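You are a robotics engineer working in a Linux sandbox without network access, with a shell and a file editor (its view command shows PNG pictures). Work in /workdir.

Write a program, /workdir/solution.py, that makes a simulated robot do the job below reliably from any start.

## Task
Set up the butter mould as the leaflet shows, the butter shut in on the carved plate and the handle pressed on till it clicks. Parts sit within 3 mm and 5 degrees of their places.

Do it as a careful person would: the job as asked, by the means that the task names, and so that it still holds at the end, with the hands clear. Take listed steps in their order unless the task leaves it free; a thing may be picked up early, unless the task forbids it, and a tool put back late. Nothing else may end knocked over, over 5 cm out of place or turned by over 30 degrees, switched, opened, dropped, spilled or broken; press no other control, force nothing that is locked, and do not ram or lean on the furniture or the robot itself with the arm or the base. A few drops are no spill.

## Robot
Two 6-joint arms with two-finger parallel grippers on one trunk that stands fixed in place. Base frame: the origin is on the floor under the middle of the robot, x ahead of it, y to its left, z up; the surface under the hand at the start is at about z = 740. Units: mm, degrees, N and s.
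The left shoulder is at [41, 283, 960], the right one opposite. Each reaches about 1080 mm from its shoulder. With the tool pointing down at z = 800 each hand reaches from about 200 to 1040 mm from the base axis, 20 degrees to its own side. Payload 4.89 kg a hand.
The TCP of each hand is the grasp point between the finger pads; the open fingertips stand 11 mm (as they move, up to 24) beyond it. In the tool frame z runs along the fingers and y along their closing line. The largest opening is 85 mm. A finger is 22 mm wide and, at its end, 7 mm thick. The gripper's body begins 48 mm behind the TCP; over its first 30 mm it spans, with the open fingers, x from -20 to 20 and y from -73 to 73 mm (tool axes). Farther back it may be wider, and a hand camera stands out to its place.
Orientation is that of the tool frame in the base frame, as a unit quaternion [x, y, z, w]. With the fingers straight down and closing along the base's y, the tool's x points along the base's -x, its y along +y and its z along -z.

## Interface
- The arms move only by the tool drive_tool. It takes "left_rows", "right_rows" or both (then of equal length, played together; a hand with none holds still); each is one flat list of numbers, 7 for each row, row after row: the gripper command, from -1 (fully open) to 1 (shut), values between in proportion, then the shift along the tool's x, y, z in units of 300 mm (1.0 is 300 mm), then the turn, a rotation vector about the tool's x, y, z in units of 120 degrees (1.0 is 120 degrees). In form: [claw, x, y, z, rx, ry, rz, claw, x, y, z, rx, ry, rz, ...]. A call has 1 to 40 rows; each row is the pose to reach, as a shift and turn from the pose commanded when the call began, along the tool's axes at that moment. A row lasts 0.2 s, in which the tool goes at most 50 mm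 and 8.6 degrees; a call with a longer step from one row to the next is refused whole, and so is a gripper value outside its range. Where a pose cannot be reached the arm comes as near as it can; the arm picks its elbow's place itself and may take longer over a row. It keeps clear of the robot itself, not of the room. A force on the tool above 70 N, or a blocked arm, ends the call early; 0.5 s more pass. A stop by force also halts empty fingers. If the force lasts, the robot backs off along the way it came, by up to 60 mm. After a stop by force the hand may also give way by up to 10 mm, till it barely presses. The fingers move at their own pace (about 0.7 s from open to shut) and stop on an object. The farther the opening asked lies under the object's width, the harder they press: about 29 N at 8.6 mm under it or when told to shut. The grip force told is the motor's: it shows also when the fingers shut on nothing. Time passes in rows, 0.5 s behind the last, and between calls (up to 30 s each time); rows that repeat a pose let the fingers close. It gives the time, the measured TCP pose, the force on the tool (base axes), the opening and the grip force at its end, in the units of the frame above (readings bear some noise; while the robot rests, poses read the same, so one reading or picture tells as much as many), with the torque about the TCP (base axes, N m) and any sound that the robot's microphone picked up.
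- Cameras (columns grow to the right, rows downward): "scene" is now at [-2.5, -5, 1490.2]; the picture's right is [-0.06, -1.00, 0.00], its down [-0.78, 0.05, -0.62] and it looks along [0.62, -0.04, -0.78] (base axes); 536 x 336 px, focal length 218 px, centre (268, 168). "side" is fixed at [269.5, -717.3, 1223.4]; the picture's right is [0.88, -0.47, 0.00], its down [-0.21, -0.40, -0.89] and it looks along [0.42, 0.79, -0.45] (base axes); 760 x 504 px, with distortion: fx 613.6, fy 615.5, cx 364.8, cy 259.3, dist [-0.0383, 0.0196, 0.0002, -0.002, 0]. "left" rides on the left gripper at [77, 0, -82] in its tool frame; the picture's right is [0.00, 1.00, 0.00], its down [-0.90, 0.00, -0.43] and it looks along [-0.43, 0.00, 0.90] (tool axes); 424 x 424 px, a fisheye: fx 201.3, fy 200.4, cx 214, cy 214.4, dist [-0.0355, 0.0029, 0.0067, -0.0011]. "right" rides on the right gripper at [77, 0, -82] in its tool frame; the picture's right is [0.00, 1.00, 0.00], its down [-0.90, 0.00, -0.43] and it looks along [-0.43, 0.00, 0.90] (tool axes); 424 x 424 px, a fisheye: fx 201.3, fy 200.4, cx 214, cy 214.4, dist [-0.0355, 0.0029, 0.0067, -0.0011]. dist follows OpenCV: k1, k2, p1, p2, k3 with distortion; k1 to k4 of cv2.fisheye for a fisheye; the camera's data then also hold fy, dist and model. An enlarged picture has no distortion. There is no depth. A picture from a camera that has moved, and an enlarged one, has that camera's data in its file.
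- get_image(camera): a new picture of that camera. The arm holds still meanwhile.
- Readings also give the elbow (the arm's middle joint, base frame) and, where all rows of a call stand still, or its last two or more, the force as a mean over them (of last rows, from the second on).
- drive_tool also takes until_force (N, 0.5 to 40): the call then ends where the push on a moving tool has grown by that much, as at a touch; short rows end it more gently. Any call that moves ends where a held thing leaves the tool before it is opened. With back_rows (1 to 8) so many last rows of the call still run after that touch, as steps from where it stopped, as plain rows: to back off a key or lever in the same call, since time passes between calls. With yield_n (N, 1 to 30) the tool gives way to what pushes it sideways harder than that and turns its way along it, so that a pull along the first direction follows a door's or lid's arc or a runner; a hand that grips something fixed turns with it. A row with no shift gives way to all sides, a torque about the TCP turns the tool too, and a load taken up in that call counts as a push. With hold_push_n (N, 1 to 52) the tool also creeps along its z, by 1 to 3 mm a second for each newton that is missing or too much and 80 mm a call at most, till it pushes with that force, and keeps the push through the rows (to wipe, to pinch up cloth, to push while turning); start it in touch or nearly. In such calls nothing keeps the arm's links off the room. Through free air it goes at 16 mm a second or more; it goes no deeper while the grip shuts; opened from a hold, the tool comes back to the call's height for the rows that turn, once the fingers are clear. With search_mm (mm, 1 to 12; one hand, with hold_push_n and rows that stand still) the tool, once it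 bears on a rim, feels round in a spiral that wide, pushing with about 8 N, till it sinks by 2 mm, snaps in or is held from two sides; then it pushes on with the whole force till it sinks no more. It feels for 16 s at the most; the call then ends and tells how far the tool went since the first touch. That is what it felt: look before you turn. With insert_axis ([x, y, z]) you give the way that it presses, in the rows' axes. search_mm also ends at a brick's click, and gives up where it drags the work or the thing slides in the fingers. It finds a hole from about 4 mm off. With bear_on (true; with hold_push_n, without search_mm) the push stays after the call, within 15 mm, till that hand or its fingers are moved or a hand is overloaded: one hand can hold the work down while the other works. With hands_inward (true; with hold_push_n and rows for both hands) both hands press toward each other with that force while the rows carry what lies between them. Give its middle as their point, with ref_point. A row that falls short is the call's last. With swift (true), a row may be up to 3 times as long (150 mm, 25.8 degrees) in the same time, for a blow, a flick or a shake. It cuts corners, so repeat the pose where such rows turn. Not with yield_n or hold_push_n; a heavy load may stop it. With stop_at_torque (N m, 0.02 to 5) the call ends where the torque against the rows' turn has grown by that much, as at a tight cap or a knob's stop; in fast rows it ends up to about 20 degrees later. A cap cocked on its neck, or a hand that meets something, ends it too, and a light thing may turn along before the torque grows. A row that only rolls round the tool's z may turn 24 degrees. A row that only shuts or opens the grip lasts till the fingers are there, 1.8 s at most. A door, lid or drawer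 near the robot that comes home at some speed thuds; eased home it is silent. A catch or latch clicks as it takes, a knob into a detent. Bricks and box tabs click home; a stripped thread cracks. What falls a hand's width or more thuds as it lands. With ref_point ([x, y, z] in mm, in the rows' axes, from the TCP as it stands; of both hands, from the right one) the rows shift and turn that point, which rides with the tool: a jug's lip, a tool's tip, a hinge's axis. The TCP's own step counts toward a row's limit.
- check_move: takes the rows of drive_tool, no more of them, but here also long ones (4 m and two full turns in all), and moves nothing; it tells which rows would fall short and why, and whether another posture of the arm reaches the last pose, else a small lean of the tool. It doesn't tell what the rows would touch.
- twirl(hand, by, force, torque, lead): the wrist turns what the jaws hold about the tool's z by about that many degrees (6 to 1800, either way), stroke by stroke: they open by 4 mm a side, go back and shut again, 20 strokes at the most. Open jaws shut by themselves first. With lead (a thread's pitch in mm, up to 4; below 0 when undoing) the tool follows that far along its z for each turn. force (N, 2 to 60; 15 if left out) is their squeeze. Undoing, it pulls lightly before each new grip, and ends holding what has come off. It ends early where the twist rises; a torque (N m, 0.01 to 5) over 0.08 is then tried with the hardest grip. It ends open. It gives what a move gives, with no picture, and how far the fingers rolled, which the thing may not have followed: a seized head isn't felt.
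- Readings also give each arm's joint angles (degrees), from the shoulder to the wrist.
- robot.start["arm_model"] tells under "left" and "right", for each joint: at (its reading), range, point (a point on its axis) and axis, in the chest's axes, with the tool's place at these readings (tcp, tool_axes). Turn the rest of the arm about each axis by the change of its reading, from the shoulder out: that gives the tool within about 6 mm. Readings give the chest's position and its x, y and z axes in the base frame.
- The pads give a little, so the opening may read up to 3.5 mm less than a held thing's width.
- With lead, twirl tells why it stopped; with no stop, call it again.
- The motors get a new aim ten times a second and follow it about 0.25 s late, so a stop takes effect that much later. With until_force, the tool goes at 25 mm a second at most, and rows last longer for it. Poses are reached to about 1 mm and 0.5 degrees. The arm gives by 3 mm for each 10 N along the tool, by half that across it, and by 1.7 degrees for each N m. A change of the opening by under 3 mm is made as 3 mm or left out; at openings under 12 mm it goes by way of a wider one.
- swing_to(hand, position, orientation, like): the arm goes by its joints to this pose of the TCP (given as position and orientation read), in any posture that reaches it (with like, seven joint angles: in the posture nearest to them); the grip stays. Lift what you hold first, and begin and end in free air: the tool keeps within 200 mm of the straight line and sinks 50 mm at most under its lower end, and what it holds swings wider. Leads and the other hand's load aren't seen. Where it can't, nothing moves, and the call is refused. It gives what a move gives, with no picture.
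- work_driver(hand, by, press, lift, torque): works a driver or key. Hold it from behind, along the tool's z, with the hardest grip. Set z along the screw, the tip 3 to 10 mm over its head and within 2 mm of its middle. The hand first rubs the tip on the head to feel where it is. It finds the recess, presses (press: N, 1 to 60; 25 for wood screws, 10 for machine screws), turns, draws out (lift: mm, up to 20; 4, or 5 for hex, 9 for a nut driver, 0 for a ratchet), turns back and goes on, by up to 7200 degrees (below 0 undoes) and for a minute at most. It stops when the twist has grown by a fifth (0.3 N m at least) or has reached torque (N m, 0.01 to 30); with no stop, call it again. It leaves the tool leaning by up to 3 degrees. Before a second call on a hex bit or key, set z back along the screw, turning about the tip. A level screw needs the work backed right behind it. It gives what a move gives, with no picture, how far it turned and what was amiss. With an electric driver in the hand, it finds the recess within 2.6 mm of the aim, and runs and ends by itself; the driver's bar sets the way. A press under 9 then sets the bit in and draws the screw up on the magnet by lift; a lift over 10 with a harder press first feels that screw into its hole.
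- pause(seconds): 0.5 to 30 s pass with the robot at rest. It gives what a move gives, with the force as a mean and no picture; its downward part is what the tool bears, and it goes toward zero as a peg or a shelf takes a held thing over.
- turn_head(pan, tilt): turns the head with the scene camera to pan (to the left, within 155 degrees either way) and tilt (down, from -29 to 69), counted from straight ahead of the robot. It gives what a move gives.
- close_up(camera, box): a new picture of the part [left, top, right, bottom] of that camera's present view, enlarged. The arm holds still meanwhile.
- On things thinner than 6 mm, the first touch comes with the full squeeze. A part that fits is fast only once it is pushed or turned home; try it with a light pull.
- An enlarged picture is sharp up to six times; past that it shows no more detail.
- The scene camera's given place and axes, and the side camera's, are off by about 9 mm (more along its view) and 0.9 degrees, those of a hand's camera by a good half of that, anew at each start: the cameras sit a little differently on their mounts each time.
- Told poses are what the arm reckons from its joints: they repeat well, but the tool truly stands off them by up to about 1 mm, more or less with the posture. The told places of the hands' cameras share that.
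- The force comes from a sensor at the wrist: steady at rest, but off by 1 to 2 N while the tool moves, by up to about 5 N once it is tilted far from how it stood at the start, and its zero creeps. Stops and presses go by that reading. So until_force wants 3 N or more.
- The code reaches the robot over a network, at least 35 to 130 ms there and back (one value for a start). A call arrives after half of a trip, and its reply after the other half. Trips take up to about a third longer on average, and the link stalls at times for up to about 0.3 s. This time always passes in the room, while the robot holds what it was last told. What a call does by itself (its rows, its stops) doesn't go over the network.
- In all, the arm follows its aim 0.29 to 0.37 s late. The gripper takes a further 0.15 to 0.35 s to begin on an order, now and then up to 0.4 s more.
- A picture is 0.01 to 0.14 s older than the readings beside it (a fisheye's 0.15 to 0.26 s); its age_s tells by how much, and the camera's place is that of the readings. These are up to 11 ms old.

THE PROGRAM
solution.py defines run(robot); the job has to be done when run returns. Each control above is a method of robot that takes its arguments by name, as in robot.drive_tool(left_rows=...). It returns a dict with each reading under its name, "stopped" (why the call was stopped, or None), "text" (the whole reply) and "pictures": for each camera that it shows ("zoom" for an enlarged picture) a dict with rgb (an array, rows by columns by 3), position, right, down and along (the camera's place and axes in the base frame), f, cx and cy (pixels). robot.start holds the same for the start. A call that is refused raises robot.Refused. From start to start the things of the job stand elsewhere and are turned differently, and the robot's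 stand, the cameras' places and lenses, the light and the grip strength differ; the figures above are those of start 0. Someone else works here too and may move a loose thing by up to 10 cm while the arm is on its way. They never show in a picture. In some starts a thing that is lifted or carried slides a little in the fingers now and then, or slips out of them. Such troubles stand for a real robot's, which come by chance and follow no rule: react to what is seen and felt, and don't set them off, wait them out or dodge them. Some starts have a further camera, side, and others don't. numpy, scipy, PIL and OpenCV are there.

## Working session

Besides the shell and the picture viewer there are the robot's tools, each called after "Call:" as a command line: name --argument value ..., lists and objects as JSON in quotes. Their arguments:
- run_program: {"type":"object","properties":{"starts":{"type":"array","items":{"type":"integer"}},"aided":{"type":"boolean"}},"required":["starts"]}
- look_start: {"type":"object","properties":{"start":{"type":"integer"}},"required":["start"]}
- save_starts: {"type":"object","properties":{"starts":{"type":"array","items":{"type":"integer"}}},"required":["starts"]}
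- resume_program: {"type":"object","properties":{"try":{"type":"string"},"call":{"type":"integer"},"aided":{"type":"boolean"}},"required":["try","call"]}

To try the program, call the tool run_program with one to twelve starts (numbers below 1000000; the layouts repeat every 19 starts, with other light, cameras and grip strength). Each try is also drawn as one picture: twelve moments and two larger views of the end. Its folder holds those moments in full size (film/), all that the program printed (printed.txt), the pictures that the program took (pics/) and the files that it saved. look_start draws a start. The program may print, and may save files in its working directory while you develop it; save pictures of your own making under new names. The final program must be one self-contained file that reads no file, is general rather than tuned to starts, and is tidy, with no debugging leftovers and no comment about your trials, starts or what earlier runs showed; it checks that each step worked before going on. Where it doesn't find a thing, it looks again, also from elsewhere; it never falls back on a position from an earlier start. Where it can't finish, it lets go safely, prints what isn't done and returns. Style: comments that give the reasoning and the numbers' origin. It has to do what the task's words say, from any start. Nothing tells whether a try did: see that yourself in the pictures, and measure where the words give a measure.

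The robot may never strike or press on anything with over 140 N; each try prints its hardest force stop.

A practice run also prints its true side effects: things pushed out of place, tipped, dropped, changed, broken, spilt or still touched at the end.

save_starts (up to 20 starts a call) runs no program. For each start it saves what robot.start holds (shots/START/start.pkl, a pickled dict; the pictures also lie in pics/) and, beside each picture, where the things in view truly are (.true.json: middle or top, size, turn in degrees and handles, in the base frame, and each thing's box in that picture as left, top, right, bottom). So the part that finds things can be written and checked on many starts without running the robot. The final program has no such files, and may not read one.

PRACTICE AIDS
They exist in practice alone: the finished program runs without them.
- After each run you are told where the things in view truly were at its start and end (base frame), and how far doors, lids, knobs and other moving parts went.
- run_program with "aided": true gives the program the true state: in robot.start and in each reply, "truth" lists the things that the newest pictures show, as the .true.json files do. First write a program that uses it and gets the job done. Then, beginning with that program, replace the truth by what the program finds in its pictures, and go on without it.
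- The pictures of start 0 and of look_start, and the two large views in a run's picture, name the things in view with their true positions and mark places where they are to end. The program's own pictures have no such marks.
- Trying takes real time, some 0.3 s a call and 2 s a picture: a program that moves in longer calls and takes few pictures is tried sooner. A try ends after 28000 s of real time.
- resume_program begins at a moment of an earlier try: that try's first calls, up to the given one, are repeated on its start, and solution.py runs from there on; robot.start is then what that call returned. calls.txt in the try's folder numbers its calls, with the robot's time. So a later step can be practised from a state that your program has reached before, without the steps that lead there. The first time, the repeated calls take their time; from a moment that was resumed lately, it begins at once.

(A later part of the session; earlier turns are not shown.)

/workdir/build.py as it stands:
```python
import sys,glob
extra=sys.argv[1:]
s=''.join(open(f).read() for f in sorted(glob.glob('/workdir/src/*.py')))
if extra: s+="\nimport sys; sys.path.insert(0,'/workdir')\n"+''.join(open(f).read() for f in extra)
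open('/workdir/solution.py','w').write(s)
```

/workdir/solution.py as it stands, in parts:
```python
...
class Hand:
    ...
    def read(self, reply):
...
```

```bash
cd /workdir && cat src/f_job.py
```

```text
# ---------------------------------------------------------------- knowing where things are

BEARINGS = (-35, 35)        # degrees; two views this far apart fix a part's height and tilt
ALL_ROUND = (-75, 0, 75)    # for a part that may lie any way up, and half hidden
LEVELS = 9                  # from the table up to the top of the presser


@dataclass(eq=False)
class Part:
    kind: Kind
    seat: np.ndarray             # in the slab's frame
    T: np.ndarray = None         # where it was last seen
    home: np.ndarray = None      # where it was last taken from
    missed: tuple = ()           # the tool's poses at the picks and pushes since it was last held
    done: bool = False

    def untried(self, tool):
        return all(sum(apart(tool, T)) > 15 for T in self.missed)


def ring(centre, radius):
    return centre + radius * np.array([turn(Z, degrees) @ X for degrees in range(0, 360, 30)])


class Workplace:
    """The two hands and what is known of the things on the table."""

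    def __init__(self, robot):
        self.robot = robot
        self.hands = [Hand(robot, "left"), Hand(robot, "right")]
        self.parts = [Part(kind, seat) for kind, seat in STEPS]
        self.slab, self.fixed, self.busy = None, {}, None
        # Shifted along one pair of its edges, the slab still has up to 60 % of its outline on them.
        self.slab_seen, self.slab_proof = True, 0.65

    def things(self, without=None):
        parts = [(part.kind.shape, part.T) for part in self.parts if part.T is not None and part is not without]
        return list(self.fixed.items()) + parts

    def call_out(self, hand):
        """Only one hand is over the table at a time."""
        if self.busy not in (None, hand):
            self.park(self.busy)
        self.busy = hand

    def travel(self, hand, goal):
        self.call_out(hand)
        way = Room(self.things(hand.load)).route(hand, goal)
        hand.go(*way, step=25 if hand.load and hand.load.kind.soft else 45)

    def park(self, hand):
        self.busy = None
        self.travel(hand, pose(PARKING[hand.side], DOWN))
        self.busy = None

    def hands_for(self, point):
        """Both hands, the one on that side first; in the middle the one that is already out."""
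        return sorted(self.hands, key=lambda hand: -hand.side * point[1] - 150 * (hand is self.busy))

    def look(self, centre, radius, bearings, hands=None):
        """Pictures of the ring about the centre, from above and from each of these bearings."""
        room, views = Room(self.things()), []
        screens = [thing for thing in room.things if thing[0] is COUNTER]
        for bearing in bearings:
            # 15 degrees of pitch swing the fingers out of the picture; more of it lengthens the reach.
            for rise, yaw, pitch, hand in itertools.product((0, 50, 110), (bearing, bearing / 3), (15, 30),
                                                            hands or self.hands_for(centre)):
                R = tool_down(yaw, pitch)
                eye = centre + (140 + radius + rise) * (turn(Z, yaw) @ (-np.tan(np.radians(pitch + 13)), 0, 1))
                T = pose(eye - R @ hand.mount[:3, 3], R)
                if (room.admits(hand, T) and not room.touches(gripper(85), T, 25)
                        and not hidden(screens, centre[None], eye, 10)[0]):
                    hand.asked = 85
                    self.travel(hand, T)
                    views.append(hand.view(ring(centre, radius + 25)))
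                    break
        return views

    # ---- the slab and the cameras

    def slab_guesses(self):
        """Where the slab may be by the head camera; if it isn't there, the head looks about."""
        for head in (None, (0, 55), (30, 50), (-30, 50)):
            if head:
                self.robot.turn_head(pan=head[0], tilt=head[1])
            picture = self.robot.get_image(camera="scene")["pictures"]["scene"]
            view = View(picture, pose(picture["position"], camera_axes(picture)))
            # The table is at about 740, and the slab lies on a board of 12 mm.
            yield next(candidates([view], MARBLE_SLAB, (), np.array([650, 0, 752]), 450, tilt=0))

    def find_slab(self):
        """Finds the slab, and by it how each hand's camera sits on its mount and what it takes for white."""
        for guess in self.slab_guesses():
            slab = self.spot_slab(guess)
            if slab is not None:
                self.furnish(slab)
                if all(self.calibrate(hand) for hand in sorted(self.hands, key=lambda h: h is not self.busy)):
                    return
        raise Trouble("the slab was not found")

    def spot_slab(self, guess):
        """The slab's rough pose by its white, if it is within 110 mm of the guess."""
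        views = [view.only(WHITE) for view in self.look(guess[:3, 3], 160, (0,))]
        if not views:
            return None
        rough = next(candidates(views, MARBLE_SLAB, (), apply(guess, (0, 0, BOARD_Z)), 110, tilt=0))
        # A groove may have been taken for its edge, which puts it about 40 mm off.
        slab = max((fit(views, SLAB, rough @ pose(x * X), freedom=(10, 10, 10, 0.5, 0.5, 5), reach=25)
                    for x in (0, -40, 40)), key=lambda T: support(views, SLAB, T, within=3))
        if support(views, SLAB, slab, within=3) < 0.5:
            return None
        yaw = np.degrees(np.arctan(slab[1, 0] / slab[0, 0]))
        return pose((*slab[:2, 3], guess[2, 3]), turn(Z, yaw))

    def calibrate(self, hand):
        """Three yaws part the camera's shift from its tilt. Over the slab, its flanks can't mislead the fit."""
        views = []
        for yaw, pitch, height in ((75 * hand.side, -25, 190), (0, 12, 160), (-75 * hand.side, 12, 180)):
            R = tool_down(yaw, pitch)
            eye = self.slab[:3, 3] + (-30, -40 * np.sin(np.radians(yaw)), height)
            self.travel(hand, pose(eye - R @ hand.told_mount[:3, 3], R))
            views.append(hand.view(SLAB.around(self.slab, 20), hand.told_mount))
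        error, slab = fit_mount(views, self.slab)
        if support(views, SLAB, slab) < 0.8:
            return False
        marble = apply(slab, grid((-50, 50), np.arange(-80, 81, 4), (0,)))
        hand.white = np.median(np.vstack([sample(view.rgb, view.pixels(marble)[None])[0] for view in views]), 0)
        hand.mount, hand.slab = hand.told_mount @ error, slab
        self.furnish(slab)
        return True

    def furnish(self, slab):
        """The slab and the room that is to be kept free about it, till board and leaflet have been seen."""
        self.slab = slab
        self.fixed = {shape: slab @ pose(place) for shape, place in (
            (SLAB, (0, 0, 0)), (TABLE, (0, 0, TABLE_Z)), (BOARD, (50, 0, TABLE_Z)),
            (LEAFLET, (270, 0, TABLE_Z)), (COUNTER, (370, -628, TABLE_Z)))}

    def sight_slab(self, hand, views, others):
        """Each posture has its own error of about 1 mm, so a part is set against the slab in the same pictures."""
        others = [thing for thing in others if thing[0] is not SLAB]
        slab = fit(views, SLAB, hand.slab, others, freedom=(3, 3, 0.5, 0.05, 0.05, 1), reach=4)
        self.slab_seen = support(views, SLAB, slab, others) > self.slab_proof
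        if not self.slab_seen:
            raise Trouble("the slab is not where it was")
        self.shift_slab(slab)

    def shift_slab(self, slab):
        for part in self.parts:
            if part.done:
                part.T = slab @ inv(self.slab) @ part.T
        self.slab = self.fixed[SLAB] = slab

    def follow_slab(self):
        """Finds the slab again after it has been moved. Walls on it may hide much of its white."""
        views = self.look(self.slab[:3, 3], 190, ALL_ROUND)
        rough = next(candidates(views, MARBLE_SLAB, (), apply(self.slab, (0, 0, BOARD_Z)), 130, tilt=0))
        rough = rough if rough[:3, 0] @ self.slab[:3, 0] > 0 else rough @ pose(R=turn(Z, 180))
        others = [(part.kind.shape, rough @ inv(self.slab) @ part.T) for part in self.parts if part.done]
        slab = fit_flat(views, SLAB, rough, others)
        if support(views, SLAB, slab, others) > 0.4:
            shift = slab @ inv(self.busy.slab)
            for hand in self.hands:
                hand.slab = shift @ hand.slab
            # If it has stayed where it was, its edges merely show poorly.
            self.slab_proof = 0.65 if apart(slab, self.slab)[0] > 4 else 0.4
            self.shift_slab(slab)

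    # ---- the parts

    def survey(self, bearings):
        """Pictures of the table's four quarters, each by the hand on its side."""
        views = []
        for hand in sorted(self.hands, key=lambda hand: hand is not self.busy):
            for x, order in ((-150, 1), (100, -1)):
                views += self.look(apply(self.slab, (x, hand.side * 150, BOARD_Z)), 165, bearings[::order], [hand])
        return views

    def place_board(self, views):
        """Finds the board within 60 mm of where it is expected."""
        T = fit_flat(views, BOARD, self.fixed[BOARD])
        if support(views, BOARD, T, within=2.5) > 0.35:
            self.fixed[BOARD] = T

    def place_leaflet(self, views):
        """Its foot is where the paper's white begins. Its edges alone could be the board's, or printed lines."""
        along = np.arange(-208, 209, 4)
        paper, table = grid((3, 9, 15), along) @ ((0.7, 0, 1), Y), grid((-3, -9, -15), along) @ (X, Y)

        def white(points, chance):
            return sum((sample(view.tint(WHITE), view.pixels(points)[None])[0] - chance)
                       @ view.inside(view.pixels(points)) for view in views)

        # First its distance and turn, then its place along the foot, then the first two more finely.
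        for moves in (grid(range(-60, 61, 6), [0], range(-15, 16, 3)), grid([0], range(-120, 121, 3), [0]),
                      grid(range(-6, 7, 2), [0], range(-3, 4))):
            self.fixed[LEAFLET] = max((self.fixed[LEAFLET] @ pose((x, y, 0), turn(Z, yaw)) for x, y, yaw in moves),
                                      key=lambda T: white(apply(T, paper), 0.2) - white(apply(T, table), 0))

    def take_stock(self):
        """Where everything is, roughly; the parts are looked at closely when their turn comes."""
        views = self.survey(BEARINGS)
        self.place_board(views)
        self.place_leaflet(views)
        self.fixed.update({rack: self.fixed[BOARD] @ T for rack, T in RACKS.items()})
        walls = [part for part in self.parts if part.kind in (LONG_SIDE, SHORT_END)]
        for part, slot in zip(walls, SLOTS):
            part.T = self.fixed[BOARD] @ slot
        for part in self.parts:
            if part not in walls:
                # Astride the board's edge a part tilts by up to 30 degrees. Any other way up is left to find().
                others, foot = self.things(part), apply(self.slab, (0, 0, TABLE_Z))
                guesses = candidates(views, part.kind, others, foot, 330, levels=2, tilt=35)
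                part.T = next(iter(locate(views, part.kind, guesses, others)), None)

    def refresh(self, part, views):
        """Follows a part that has been shifted by a few mm, if the pictures happen to show it."""
        kind, others, near = part.kind, self.things(part), best_views(views, part.T[:3, 3])
        T = fit(near, kind.shape, home_in(near, kind.shape, part.T, others), others, reach=3)
        if certainty(near, kind, T, others) > max(0.95, certainty(near, kind, part.T, others) + 0.1):
            part.T = T

    def search(self, part, views, centre, radius, known):
        """The poses in which the part may be within the radius, the likeliest first. The known ones are tried too."""
        if not views:
            return []
        # What falls may push its neighbours aside, and would then seem to lie inside of them.
        for other in self.parts:
            if other is not part and other.T is not None and not other.done:
                self.refresh(other, views)
        others, foot = self.things(part), np.r_[centre[:2], self.slab[2, 3] + TABLE_Z]
        guesses = itertools.chain(known, candidates(views, part.kind, others, foot, radius, LEVELS))
        return locate(views, part.kind, guesses, others)

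    def inspect(self, part, rough, bearings):
        """Looks closely at where the part should be; tells whether it is there."""
        kind, others = part.kind, self.things(part)
        part.T = rough
        views = self.look(rough[:3, 3], np.linalg.norm(kind.shape.points, axis=1).max(), bearings)
        part.T = None
        T = fit(views, kind.shape, slide(views, kind.shape, rough, others, (X, Y), 6)[1], others, reach=3)
        if certainty(views, kind, T, others) < 1.1 or sticks_in(kind.shape, T, others):
            T = next(iter(self.search(part, views, rough[:3, 3], 25, [rough, T])), None)
        if T is None or certainty(views, kind, T, others) < 0.85:
            return False
        if kind.round:
            # Its spin can't be seen; the grips count on a level y axis.
            y = unit(np.cross(Z + 1e-3 * X, T[:3, 2]))
            T = pose(T[:3, 3], np.c_[np.cross(y, T[:3, 2]), y, T[:3, 2]])
        part.T = T
        if np.linalg.norm((T - self.slab)[:2, 3]) < 70:
            self.sight_slab(self.busy, views, self.things())
        return True

    def find(self, part):
        """Looks at the part closely. If it is not where it was: around there, then over the whole table."""
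        last, shape = part.T, part.kind.shape
        # Down between the walls the butter shows only its far edges.
        bearings = ALL_ROUND if part.kind.soft else BEARINGS
        if last is not None and would_rest(shape, last, self.things(part)) and self.inspect(part, last, bearings):
            return True
        part.T = None
        known = [T for T in (last, part.home, self.slab @ part.seat) if T is not None]
        for near in (True, False)[last is None:]:
            centre = np.r_[(last if near else self.slab)[:2, 3], self.slab[2, 3] + BOARD_Z]
            views = self.look(centre, 150, ALL_ROUND) if near else self.survey(ALL_ROUND)
            for rough in self.search(part, views, centre, 150 if near else 330, known)[:2]:
                if self.inspect(part, rough, ALL_ROUND):
                    return True
        print(f"The {part.kind.name} was not found.")
        return False

    def free_spots(self, part):
        """Level places with room for the hand about them, the roomiest and nearest first."""
        spots = apply(self.slab, grid(np.arange(-260, 150, 30), np.arange(-230, 231, 30), (BOARD_Z - 1,)))
        outside = (np.abs(apply(inv(self.fixed[BOARD]), spots)[:, :2]) - (150, 300)).max(1)
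        spots[:, 2] += np.where(outside < 0, 1, 1 + TABLE_Z - BOARD_Z)
        others = [apply(T, shape.points) for shape, T in self.things(part) if shape not in (TABLE, BOARD)]
        room = cKDTree(np.vstack(others)[:, :2]).query(spots[:, :2])[0]
        room = np.minimum(room, np.abs(outside) + 30)
        # At 600 mm from the robot the hand can lean every way.
        cost = (np.maximum(130 - room, 0) * 4 + np.abs(np.linalg.norm(spots[:, :2], axis=1) - 600)
                + 0.3 * np.linalg.norm(spots - part.T[:3, 3], axis=1))
        return [spots[i] for i in np.argsort(cost) if room[i] > 80][:8]
```

```bash
cd /workdir && cat src/g_work.py
```

```text
# ---------------------------------------------------------------- the job

# A long side has half a mm of play lengthwise. If one corner catches the groove's end, it turns in the fingers
# and jams. So it dips the other corner in first, slides that to its end of the groove, and only then comes level.
CORNER = pose((-75, 0, -34))
DIP = [CORNER @ pose((along, 0, up), turn(Y, -tilt)) @ inv(CORNER)
       for along, up, tilt in ((4, 15, 4), (4, 5, 4), (-2, 5, 4), (-2, 5, 0), (0, 4, 0))]


class Job(Workplace):
    """Puts the parts in their seats, in the leaflet's order."""

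    clicked = False

    def seat_of(self, part):
        """In the base frame. The presser has 1 mm of play, and the handle has to follow it."""
        if part.kind is PRESSER_HANDLE:
            presser = self.parts[self.parts.index(part) - 1]
            return moved(self.slab @ part.seat, (presser.T - self.slab @ presser.seat)[:3, 3] * (1, 1, 0))
        return self.slab @ part.seat

    def in_seat(self, part, higher=0.0, wider=0.0):
        """Within the task's 3 mm and 5 degrees; the pictures tell this to about 0.5 mm."""
        seat = self.slab @ part.seat
        x, y, z = (part.T - seat)[:3, 3]
        if part.kind.soft:
            # Between the walls only the butter's top shows, and faintly. It has to be below theirs, 12 mm higher up;
            # the presser's height will then tell whether it lies flat.
            z = apply(part.T, BUTTER.hull)[:, 2].max() - apply(seat, BUTTER.hull)[:, 2].max()
            return np.hypot(x, y) < 7 and -7 < z < max(12, 6 + higher)
        return np.hypot(x, y) < 3 + wider and -3 < z < 3 + higher and part.kind.degrees(part.T, seat) < 5

    def planner(self, part):
        return Planner(part.kind, part.T, self.seat_of(part), Room(self.things(part)), self.free_spots(part))

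    def plan(self, part):
        transfers = self.planner(part).transfers(self.hands_for(part.T[:3, 3]))
        for transfer in itertools.islice((transfer for transfer in transfers if part.untried(transfer.pick)), 40):
            self.call_out(transfer.hand)
            if transfer.hand.can_follow(backed(transfer.pick, APPROACH), transfer.pick):
                return transfer
        return None

    def shove(self, part):
        """Pushes a part that is hemmed in, or out of reach, with shut fingers to where it can be taken."""
        for hand, start, shift in self.planner(part).shoves(self.hands_for(part.T[:3, 3])):
            if part.untried(start):
                hand.asked = 0
                part.missed += (start,)
                self.travel(hand, backed(start, APPROACH))
                # No part takes more than 2 N to slide.
                if not hand.feel(start, moved(start, shift + 12 * unit(shift)), newtons=5):
                    part.T = moved(part.T, shift)
                return hand.go(backed(moved(hand.aim, -3 * unit(shift)), APPROACH))
        raise Trouble(f"there is no way to take the {part.kind.name}")

    # ---- taking

    def pick_up(self, part, transfer):
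        hand, kind, others = transfer.hand, part.kind, self.things(part)
        hand.asked, part.T = transfer.opening, transfer.pick @ transfer.held
        part.missed += (transfer.pick,)
        self.travel(hand, backed(transfer.pick, APPROACH))
        # The last look is by the hand that grips, and shows whether the part has been moved meanwhile.
        views = [hand.view(kind.shape.around(part.T, 10))]
        T = fit(views, kind.shape, part.T, others, (2, 2, 1, 1, 1, 0.01 if kind.round else 1.5), 4, np.eye(3))
        if certainty(views, kind, T, others) < 0.85:
            raise Trouble(f"the {kind.name} is no longer where it was")
        part.T, part.home, pick = T, T, T @ inv(transfer.held)
        if hand.feel(backed(pick, APPROACH - 8), pick, newtons=8, step=5):
            if apart(hand.pose, pick)[0] > 3:
                raise Trouble(f"the fingers met something on their way to the {kind.name}")
            hand.go(backed(hand.aim, 3), rest=False)
        hand.width = transfer.width
        if kind.soft:
            hand.grip_softly(transfer.span)
        else:
            hand.grip(max(0, transfer.width - 10))       # the squeeze is at its full from 8.6 mm under the width
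        if not hand.holds() or hand.gap > transfer.span + 3:
            raise Trouble(f"the fingers did not close on the {kind.name} as they should")
        hand.load, hand.held, part.missed = part, transfer.held, ()
        hand.go(moved(hand.aim, LIFT * Z), step=12)
        self.sight_load(hand, transfer.roll)

    def sight_load(self, hand, roll=0):
        """Finds how the part sits in the fingers. Between the pads it can only slide and turn in their plane,
        unless they met it askew by this roll, which their squeeze may have undone."""
        part, kind = hand.load, hand.load.kind
        shape, others = kind.shape, self.things(part)
        if kind.soft and abs(hand.gap - 45) < 4:
            shape = butter(hand.gap)         # it is as narrow as the fingers squeeze it
        views = [hand.view(shape.around(hand.pose @ hand.held, 15))]
        tool, (place, R) = hand.pose, (hand.held[:3, 3], hand.held[:3, :3])
        starts = (tool @ pose(R=turn(Y, pitch)) @ pose(place, turn(X, share * roll) @ R)
                  for pitch in (0, -4, 4, -8, 8, -13, 13, -19, 19) for share in ((0, 0.5, 1) if roll else (0,)))
        slid = sorted((slide(views, shape, T, others, tool[:3, [0, 2]].T, 14) for T in starts), key=lambda s: -s[0])
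        freedom = (5, 0.7, 5, 1, 6, 1) if abs(R[1]).max() > 0.997 and not roll else (5, 3, 5, 8, 6, 3)
        fits = [fit(views, shape, T, others, freedom, 3, tool[:3, :3])
                for T in (tool @ hand.held, *(T for _, T in slid[:5]))]
        # A slide is the exception, a turn all the more, so they have to show in edges and colour.
        T = max(fits, key=lambda T: evidence(views, shape, T, others)[1] + 60 * colour_match(views, kind, T, others)
                - np.dot((0.3, 1), apart(T, tool @ hand.held)))
        if support(views, shape, T, others) < 0.45:
            raise Trouble(f"the {kind.name} is not in the fingers as it was")
        part.T, hand.held = T, inv(tool) @ T

    # ---- setting down

    def carry(self, hand, to_seat, up):
        """Takes the load to over its seat or a free spot, and gives the pose that it is to have there."""
        part, kind, planner = hand.load, hand.load.kind, self.planner(hand.load)
        goals = planner.goals(hand, to_seat, up, hand.held, hand.gap, hand.aim, SLACK)
        if not to_seat:
            # Best is a pose from which the next step can be taken, and no use the one that it came from.
            goals = [T for T in itertools.islice(goals, 24) if not kind.alike(T, part.home, 30, 20)]
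            goals = itertools.chain((T for T in goals if planner.leads_on(T, self.hands, False)), goals)
        for goal in goals:
            above = moved(goal @ inv(hand.held), (to_seat * kind.entry + HOVER) * Z)
            if to_seat or hand.can_follow(above):
                self.travel(hand, above)
                return goal
        raise Trouble(f"the {kind.name} can't be set down as it is held")

    def set_down(self, hand, up):
        """Sets the load on a free spot, with this side up."""
        part, goal = hand.load, self.carry(hand, False, up)
        with suppress(Trouble):
            self.sight_load(hand)
        place = goal @ inv(hand.held)
        fall = self.planner(part).fall(place, hand.gap, 3 * SLACK) or 0
        # Butter would be dented by a push that the wrist can feel, so it goes by sight alone.
        hand.feel(moved(place, (fall + (0.5 if part.kind.soft else -3)) * Z), newtons=4)
        part.T = goal
        hand.let_go()

    def insert(self, hand, up):
        """Lowers the load into its seat by sight, and tries again from just above if it stops short."""
        part, kind = hand.load, hand.load.kind
        way_round = inv(self.seat_of(part)) @ self.carry(hand, True, up)

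        def sight():
            """The tool's pose with the part in its seat."""
            self.sight_load(hand)
            self.sight_slab(hand, [hand.view(SLAB.around(self.slab, 6))], self.things())
            return self.seat_of(part) @ way_round @ inv(hand.held)

        place = sight()
        # Slots and chamfers catch a part from 2 mm off, so these nudges cover errors of twice that.
        for nudge in ((0, 0, 0), (0, 0, 0), (1.5, 1.5, 0), (-1.5, -1.5, 0), (1.5, -1.5, 0), (-1.5, 1.5, 0)):
            above = moved(place, (kind.entry + 6) * Z)
            hand.go(moved(hand.aim, max(0, above[2, 3] - hand.aim[2, 3]) * Z), above, step=15)
            place = moved(sight(), nudge)
            fall = self.planner(part).fall(place, hand.gap, kind.fall + SLACK)
            if fall is None:
                break
            way = ([place @ hand.held @ T @ inv(hand.held) for T in DIP] if kind is LONG_SIDE
                   else [moved(place, (kind.entry + 3) * Z)])
            # The butter and what goes on top of it are only laid down; the rest is pushed home.
            hand.feel(*way, moved(place, (fall if kind.fall else -2.5) * Z),
                      newtons=4 if kind.fall or kind.round else 10)
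            place = sight()
            # The handle's bore is too close a fit for the arm. Once it is on the peg's chamfer, it finds its own way.
            if self.in_seat(part, higher=11.5 if kind.round else fall):
                part.T = self.seat_of(part) @ way_round
                return hand.let_go()
        raise Trouble(f"the {kind.name} did not go into its seat")

    def recover(self):
        """After a trouble: sets down what is still held, and takes the hand back into free air."""
        hand = self.busy
        if hand is None:
            return
        with suppress(Trouble):
            if hand.load:
                hand.go(moved(hand.aim, HOVER * Z), step=15)
                self.set_down(hand, resting_side(hand.load.kind, hand.load.T[2, :3]))
                return
        with suppress(Trouble):
            if hand.load:
                hand.feel(moved(hand.aim, ((self.slab - hand.aim)[2, 3] + TABLE_Z) * Z), newtons=4)
        with suppress(Trouble):
            hand.let_go()

    # ---- the whole

    def put_in(self, part):
        """Looks, takes and sets down, till the part is seen in its seat. An overturned wall needs four rounds."""
        part.done = False
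        for _ in range(16):
            try:
                if not self.slab_seen:
                    self.follow_slab()
                if not self.find(part):
                    break
                # Before it clicks, the handle stands 1.5 mm higher on its peg, and the presser is yet to be centred.
                if self.in_seat(part, higher=1.5 * part.kind.round, wider=2 * part.kind.round):
                    part.T, part.done = self.seat_of(part) if part.kind.soft else part.T, True
                    return
                if transfer := self.plan(part):
                    self.pick_up(part, transfer)
                    (self.insert if transfer.to_seat else self.set_down)(transfer.hand, transfer.up)
                else:
                    self.shove(part)
            except Trouble as trouble:
                print(f"Looking again, as {trouble}.")
                self.recover()
        raise Trouble(f"the {part.kind.name} could not be put in its seat")

    def press(self, handle):
        """The click takes 17 N. Butter gives way to that slowly, so the press is a short one with shut fingers.

        The arm gives 3 mm for each 10 N and lags its aim, hence the depth that is asked."""
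        above = pose(handle.T[:3, 3] + (21 + tip_reach(0) + 12) * Z, DOWN)
        hand = self.hands_for(above[:3, 3])[0]
        hand.asked = 0
        self.travel(hand, above)
        for depth in (18, 21, 24):
            if not hand.feel(moved(above, -18 * Z), newtons=3, step=2):
                break
            hand.settle()
            touch = moved(above, (hand.pose - above)[2, 3] * Z)
            hand.drive([moved(touch, -depth * Z)] * 2 + [moved(touch, Z)] * 3)
            self.clicked = "snap" in hand.reply["text"]
            hand.go(above, step=15)
            if self.clicked:
                return
        raise Trouble("the handle did not click")

    def square_up(self):
        """The butter lands with a bounce, and may then keep the walls leaning by 2 degrees. Closing the fingers on
        the long sides, to 1 mm under the 68 that these span, stands them upright and centres what is between them."""
        hand = self.hands_for(self.slab[:3, 3])[0]
        self.call_out(hand)
        # The fingertips reach 7 mm down the walls, which leaves the palm 6 mm above the handle.
        place = pose((0, 0, 56 - 7 + tip_reach(67)), tool_down(np.copysign(90, yaw_of(hand.aim))))
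        hand.asked = 67 + RELEASE
        self.travel(hand, backed(self.slab @ place, APPROACH))
        self.sight_slab(hand, [hand.view(SLAB.around(self.slab, 6))], self.things())
        if not hand.feel(self.slab @ place, newtons=4):
            hand.grip(67)
        hand.let_go()

    def astray(self):
        """The parts that are put in and in sight, but no longer in their seats."""
        views = self.look(apply(self.slab, (0, 0, 45)), 80, BEARINGS)
        with suppress(Trouble):
            self.sight_slab(self.busy, views, self.things())
        astray = []
        for part in self.parts:
            if part.done and part.kind not in (CARVED_PLATE, BUTTER_PAT):
                shape, others = part.kind.shape, self.things(part)
                part.T = fit(views, shape, part.T, others, (2, 2, 2, 2, 2, 2), 3)
                if support(views, shape, part.T, others) < 0.4 or not self.in_seat(part):
                    astray.append(part)
        return astray

    def work(self):
        for hand in self.hands:
            self.park(hand)
        self.find_slab()
        self.take_stock()
        for part in self.parts:
            if part.kind is BUTTER_PAT:
                # This is the last moment at which a wall can still be put right.
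                for wall in self.astray():
                    self.put_in(wall)
            if part.kind is MOULD_PRESSER:
                self.square_up()
            self.put_in(part)
        self.press(self.parts[-1])
        self.square_up()
        for part in self.astray():
            part.done = False

    def finish(self):
        """Leaves the hands empty and clear, and tells what is not done."""
        if self.busy:
            if self.busy.load:
                self.recover()
            with suppress(Trouble):
                self.park(self.busy)
        undone = [f"the {part.kind.name} is not in its seat" for part in self.parts if not part.done]
        undone += [] if self.clicked else ["the handle is not pressed on"]
        print(f"Not done: {'; '.join(undone)}." if undone else "The mould is set up and the handle has clicked.")


def run(robot):
    job = Job(robot)
    try:
        job.work()
    except (Trouble, robot.Refused) as trouble:
        print(f"Stopping, as {trouble}.")
    job.finish()
```

```bash
cd /workdir && rm -rf src_v11 && cp -r src src_v11 && python3 build.py && wc -l solution.py && awk 'length>120' solution.py | wc -l && python3 -c "import ast;ast.parse(open('solution.py').read())" && grep -n -i -E "open\(|pickle|devrun|sys\.path|truth|trial|start [0-9]|run [0-9]" solution.py; (python3 -m pyflakes solution.py 2>/dev/null || true); python3 -c "print([(s,s%19) for s in range(3000,3024)])"
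```

```text
1867 solution.py
0
[(3000, 17), (3001, 18), (3002, 0), (3003, 1), (3004, 2), (3005, 3), (3006, 4), (3007, 5), (3008, 6), (3009, 7), (3010, 8), (3011, 9), (3012, 10), (3013, 11), (3014, 12), (3015, 13), (3016, 14), (3017, 15), (3018, 16), (3019, 17), (3020, 18), (3021, 0), (3022, 1), (3023, 2)]
```

Call:
run_program --starts '[3000,3001,3002,3003,3004,3005]'

```text
start 3000: the program ran to its end; ended at 578 s after 314 calls; force stops 0; side effects: none; picture: runs/061_start3000/film.png
truly, at the start (base frame, mm): carved plate middle [511.0, -186.0, 751.0], turned 114.0 degrees; long mould side middle [595.0, 150.0, 786.0], turned -90.0 degrees; short mould end middle [720.0, 150.0, 780.0], turned -90.0 degrees; long mould side middle [655.0, 150.0, 786.0], turned -90.0 degrees; short mould end middle [780.0, 150.0, 780.0], turned -90.0 degrees; cold butter pat middle [631.0, -193.0, 769.0], turned 178.0 degrees; mould presser middle [824.0, -166.0, 771.0], turned 12.0 degrees; presser handle middle [855.0, 73.0, 761.0], turned 174.0 degrees; grooved marble slab middle [635.0, -50.0, 765.0], turned -90.0 degrees; butter board middle [685.0, -50.0, 752.0], turned -90.0 degrees
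truly, at the end (base frame, mm): carved plate middle [635.0, -51.0, 779.0], turned 90.0 degrees; long mould side middle [606.0, -50.0, 800.0], turned -90.0 degrees; short mould end middle [635.0, -102.0, 806.0], turned 180.0 degrees; long mould side middle [664.0, -51.0, 800.0], turned -90.0 degrees; short mould end middle [635.0, 1.0, 806.0], turned 180.0 degrees; cold butter pat middle [635.0, -49.0, 805.0], turned -92.0 degrees; mould presser middle [635.0, -50.0, 841.0], turned 90.0 degrees; presser handle middle [635.0, -50.0, 865.0], turned 176.0 degrees
truly, parts that move: linen top drawer slides from 0 (shut) to 230 (open) mm: 0 at the start, 0 to 0 on the way, 0 at the end
Looking again, as the butter is no longer where it was.
The mould is set up and the handle has clicked.

start 3001: the program ran to its end; ended at 597 s after 307 calls; force stops 0; side effects: none; picture: runs/061_start3001/film.png
truly, at the start (base frame, mm): carved plate middle [702.0, -169.0, 761.0], turned -101.0 degrees; long mould side middle [695.0, 300.0, 786.0], turned -90.0 degrees; short mould end middle [820.0, 300.0, 780.0], turned -90.0 degrees; long mould side middle [755.0, 300.0, 786.0], turned -90.0 degrees; short mould end middle [880.0, 300.0, 780.0], turned -90.0 degrees; cold butter pat middle [584.0, -70.0, 757.0], turned -149.0 degrees; mould presser middle [865.0, -107.0, 771.0], turned -73.0 degrees; presser handle middle [571.0, 97.0, 761.0], turned -31.0 degrees; grooved marble slab middle [735.0, 100.0, 765.0], turned -90.0 degrees; butter board middle [785.0, 100.0, 752.0], turned -90.0 degrees; gingerbread wall middle [730.0, 345.0, 564.0], turned -90.0 degrees; gingerbread gable middle [840.0, 345.0, 587.0], turned -90.0 degrees
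truly, at the end (base frame, mm): carved plate middle [736.0, 100.0, 779.0], turned -90.0 degrees; long mould side middle [706.0, 99.0, 800.0], turned -90.0 degrees; short mould end middle [735.0, 48.0, 806.0], turned 0.0 degrees; long mould side middle [764.0, 99.0, 800.0], turned -90.0 degrees; short mould end middle [735.0, 151.0, 806.0], turned 0.0 degrees; cold butter pat middle [736.0, 98.0, 805.0], turned -90.0 degrees; mould presser middle [735.0, 100.0, 841.0], turned -90.0 degrees; presser handle middle [735.0, 100.0, 865.0], turned 57.0 degrees
truly, parts that move: linen top drawer slides from 0 (shut) to 230 (open) mm: 0 at the start, 0 to 0 on the way, 0 at the end
The mould is set up and the handle has clicked.

start 3002: the program ran to its end; ended at 512 s after 288 calls; force stops 0; side effects: none; picture: runs/061_start3002/film.png
truly, at the start (base frame, mm): carved plate middle [576.0, -236.0, 761.0], turned -107.0 degrees; long mould side middle [545.0, 150.0, 786.0], turned -90.0 degrees; short mould end middle [670.0, 150.0, 780.0], turned -90.0 degrees; long mould side middle [605.0, 150.0, 786.0], turned -90.0 degrees; short mould end middle [730.0, 150.0, 780.0], turned -90.0 degrees; cold butter pat middle [447.0, -267.0, 757.0], turned -90.0 degrees; mould presser middle [728.0, -9.0, 771.0], turned -129.0 degrees; presser handle middle [693.0, -252.0, 773.0], turned -82.0 degrees; grooved marble slab middle [585.0, -50.0, 765.0], turned -90.0 degrees; butter board middle [635.0, -50.0, 752.0], turned -90.0 degrees
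truly, at the end (base frame, mm): carved plate middle [586.0, -50.0, 779.0], turned -90.0 degrees; long mould side middle [556.0, -50.0, 800.0], turned -90.0 degrees; short mould end middle [585.0, -102.0, 806.0], turned 180.0 degrees; long mould side middle [614.0, -50.0, 800.0], turned -90.0 degrees; short mould end middle [585.0, 1.0, 806.0], turned -180.0 degrees; cold butter pat middle [584.0, -50.0, 805.0], turned -90.0 degrees; mould presser middle [586.0, -49.0, 841.0], turned -90.0 degrees; presser handle middle [586.0, -49.0, 865.0], turned -79.0 degrees
truly, parts that move: linen top drawer slides from 0 (shut) to 230 (open) mm: 0 at the start, 0 to 0 on the way, 0 at the end
The mould is set up and the handle has clicked.

start 3003: the program ran to its end; ended at 540 s after 288 calls; force stops 0; side effects: none; picture: runs/061_start3003/film.png
truly, at the start (base frame, mm): carved plate middle [553.0, 89.0, 751.0], turned 39.0 degrees; long mould side middle [645.0, 150.0, 786.0], turned -90.0 degrees; short mould end middle [770.0, 150.0, 780.0], turned -90.0 degrees; long mould side middle [705.0, 150.0, 786.0], turned -90.0 degrees; short mould end middle [830.0, 150.0, 780.0], turned -90.0 degrees; cold butter pat middle [656.0, -331.0, 769.0], turned -169.0 degrees; mould presser middle [829.0, -15.0, 771.0], turned -40.0 degrees; presser handle middle [459.0, -44.0, 757.0], turned 108.0 degrees; grooved marble slab middle [685.0, -50.0, 765.0], turned -90.0 degrees; butter board middle [735.0, -50.0, 752.0], turned -90.0 degrees
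truly, at the end (base frame, mm): carved plate middle [685.0, -50.0, 779.0], turned 90.0 degrees; long mould side middle [656.0, -50.0, 800.0], turned -90.0 degrees; short mould end middle [685.0, -101.0, 806.0], turned 0.0 degrees; long mould side middle [714.0, -50.0, 800.0], turned -90.0 degrees; short mould end middle [685.0, 1.0, 806.0], turned 0.0 degrees; cold butter pat middle [684.0, -48.0, 805.0], turned -90.0 degrees; mould presser middle [686.0, -49.0, 841.0], turned -90.0 degrees; presser handle middle [686.0, -49.0, 865.0], turned 124.0 degrees
truly, parts that move: linen top drawer slides from 0 (shut) to 230 (open) mm: 0 at the start, 0 to 0 on the way, 0 at the end; linen second drawer slides from 0 (shut) to 230 (open) mm: -0 at the start, -0 to -0 on the way, -0 at the end
The mould is set up and the handle has clicked.

start 3004: the program ran to its end; ended at 561 s after 290 calls; force stops 0; side effects: none; picture: runs/061_start3004/film.png
truly, at the start (base frame, mm): carved plate middle [696.0, -134.0, 761.0], turned 168.0 degrees; long mould side middle [745.0, 250.0, 786.0], turned -90.0 degrees; short mould end middle [870.0, 250.0, 780.0], turned -90.0 degrees; long mould side middle [805.0, 250.0, 786.0], turned -90.0 degrees; short mould end middle [930.0, 250.0, 780.0], turned -90.0 degrees; cold butter pat middle [834.0, -92.0, 769.0], turned 14.0 degrees; mould presser middle [951.0, -215.0, 771.0], turned 180.0 degrees; presser handle middle [895.0, 13.0, 773.0], turned -144.0 degrees; grooved marble slab middle [785.0, 50.0, 765.0], turned -90.0 degrees; butter board middle [835.0, 50.0, 752.0], turned -90.0 degrees
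truly, at the end (base frame, mm): carved plate middle [786.0, 50.0, 779.0], turned 90.0 degrees; long mould side middle [756.0, 50.0, 800.0], turned -90.0 degrees; short mould end middle [785.0, -2.0, 806.0], turned 180.0 degrees; long mould side middle [814.0, 50.0, 800.0], turned -90.0 degrees; short mould end middle [785.0, 101.0, 806.0], turned 180.0 degrees; cold butter pat middle [784.0, 50.0, 805.0], turned 90.0 degrees; mould presser middle [785.0, 50.0, 841.0], turned -90.0 degrees; presser handle middle [785.0, 50.0, 865.0], turned -146.0 degrees
truly, parts that move: linen top drawer slides from 0 (shut) to 230 (open) mm: 0 at the start, 0 to 0 on the way, 0 at the end; linen second drawer slides from 0 (shut) to 230 (open) mm: -0 at the start, -0 to -0 on the way, -0 at the end
The mould is set up and the handle has clicked.

start 3005: the program ran to its end; ended at 641 s after 332 calls; force stops 0; side effects: none; picture: runs/061_start3005/film.png
truly, at the start (base frame, mm): carved plate middle [761.0, -299.0, 761.0], turned -34.0 degrees; long mould side middle [745.0, 150.0, 786.0], turned -90.0 degrees; short mould end middle [870.0, 150.0, 780.0], turned -90.0 degrees; long mould side middle [805.0, 150.0, 786.0], turned -90.0 degrees; short mould end middle [930.0, 150.0, 780.0], turned -90.0 degrees; cold butter pat middle [638.0, -160.0, 757.0], turned 104.0 degrees; mould presser middle [947.0, -268.0, 771.0], turned 121.0 degrees; presser handle middle [963.0, -173.0, 773.0], turned 47.0 degrees
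truly, at the end (base frame, mm): carved plate middle [785.0, -50.0, 779.0], turned -90.0 degrees; long mould side middle [756.0, -50.0, 800.0], turned -90.0 degrees; short mould end middle [785.0, -101.0, 806.0], turned 0.0 degrees; long mould side middle [814.0, -50.0, 800.0], turned -90.0 degrees; short mould end middle [785.0, 1.0, 806.0], turned 0.0 degrees; cold butter pat middle [786.0, -49.0, 805.0], turned 90.0 degrees; mould presser middle [785.0, -50.0, 841.0], turned 89.0 degrees; presser handle middle [785.0, -50.0, 865.0], turned 44.0 degrees
truly, parts that move: linen top drawer slides from 0 (shut) to 230 (open) mm: 0 at the start, 0 to 0 on the way, 0 at the end; linen second drawer slides from 0 (shut) to 230 (open) mm: -0 at the start, -0 to -0 on the way, -0 at the end
Looking again, as the carved plate is no longer where it was.
Looking again, as the long side slipped out of the fingers.
The mould is set up and the handle has clicked.
```

View /workdir/runs/061_start3005/film.png

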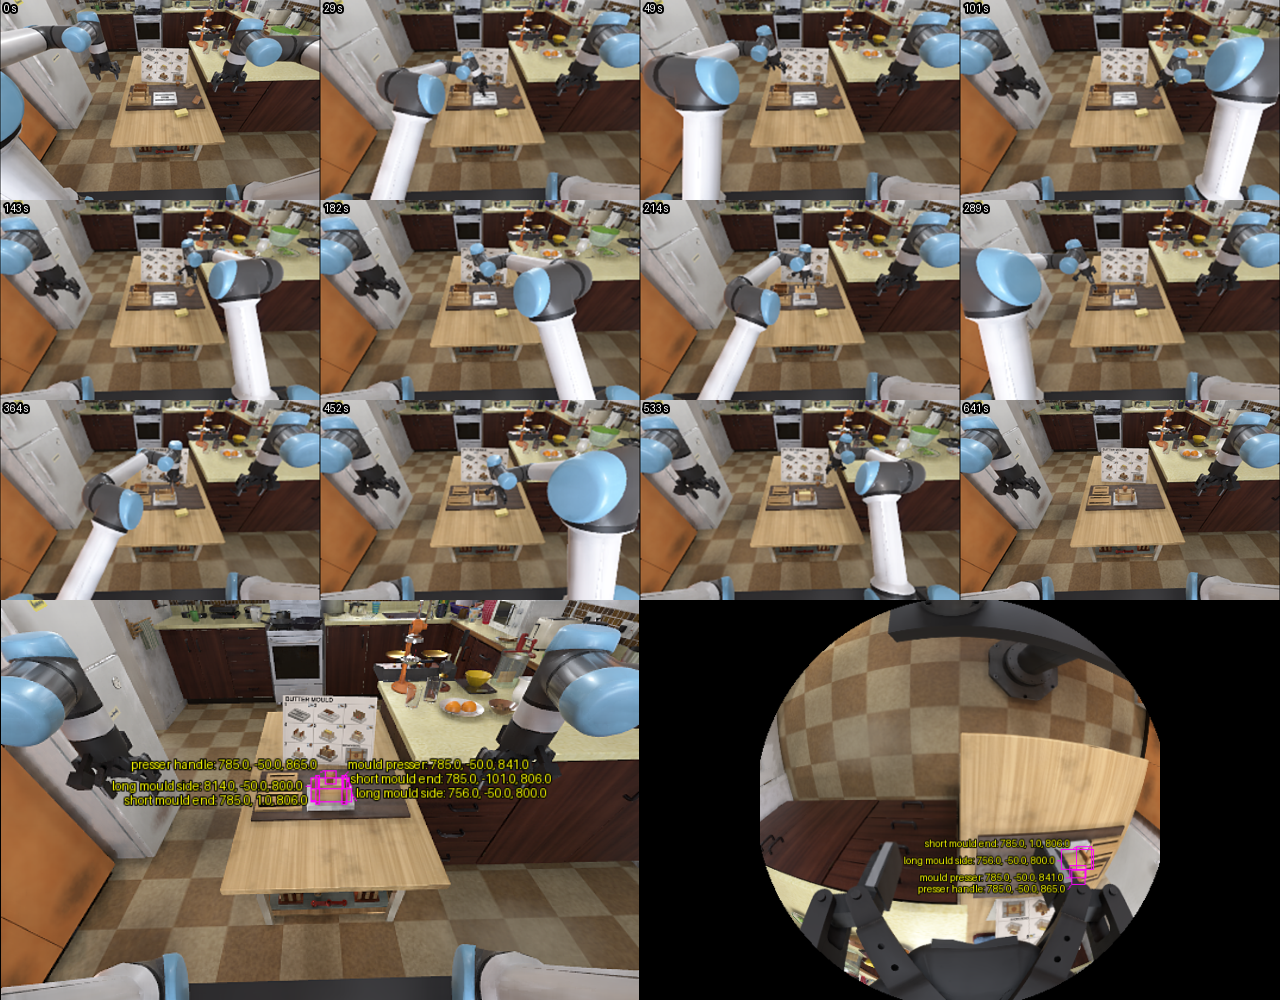

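View /workdir/runs/061_start3001/film.png

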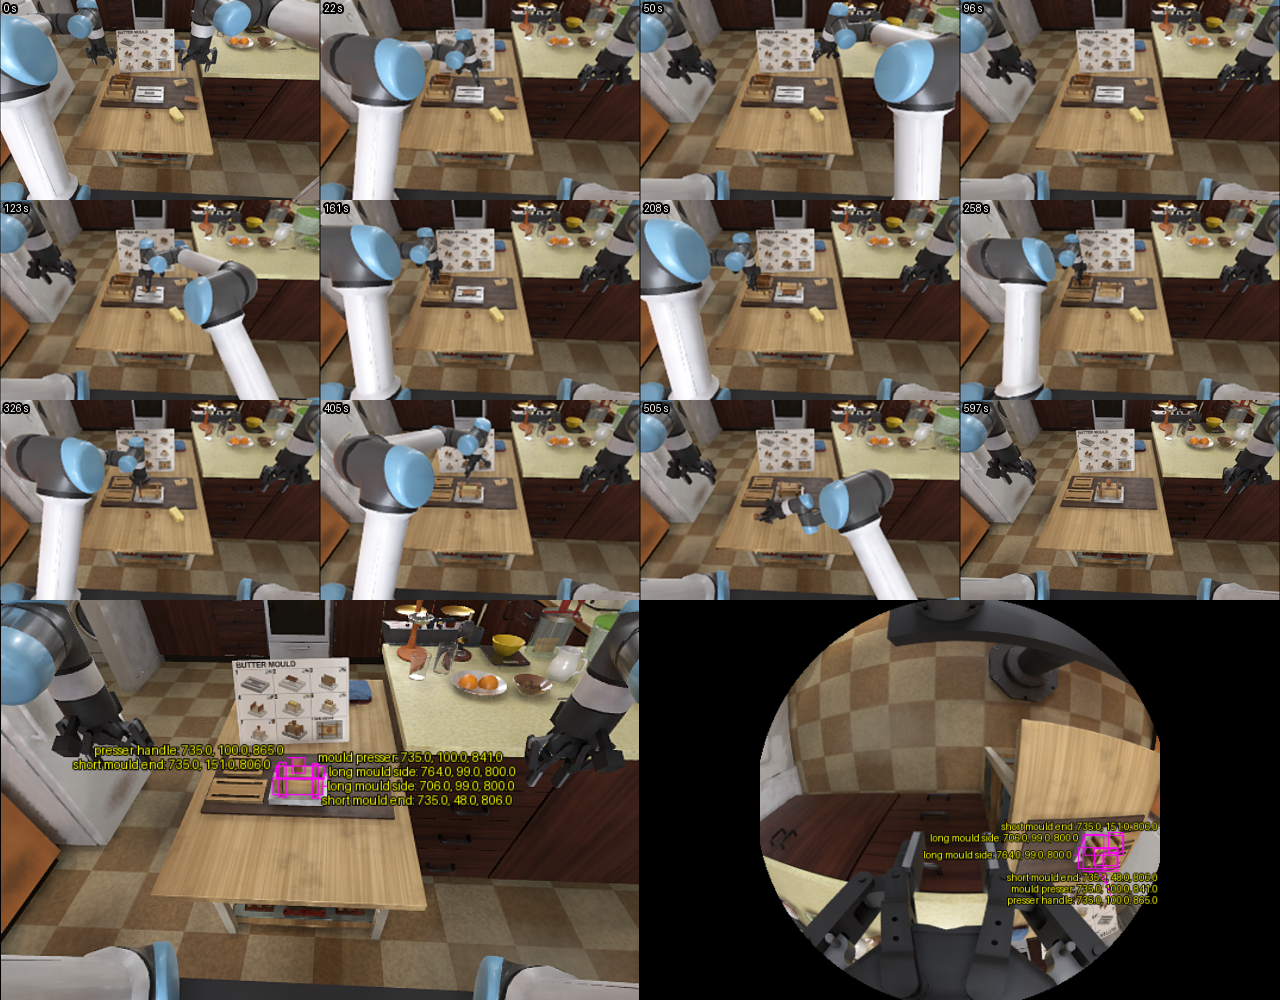

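```bash
cd /workdir; ls runs/061_start3005; grep -n -i -E "thud|snap|left the tool" runs/061_start30*/calls.txt | cut -c1-220 | head -40
```

```text
calls.txt
film
film.png
pics
printed.txt
solution.py
```

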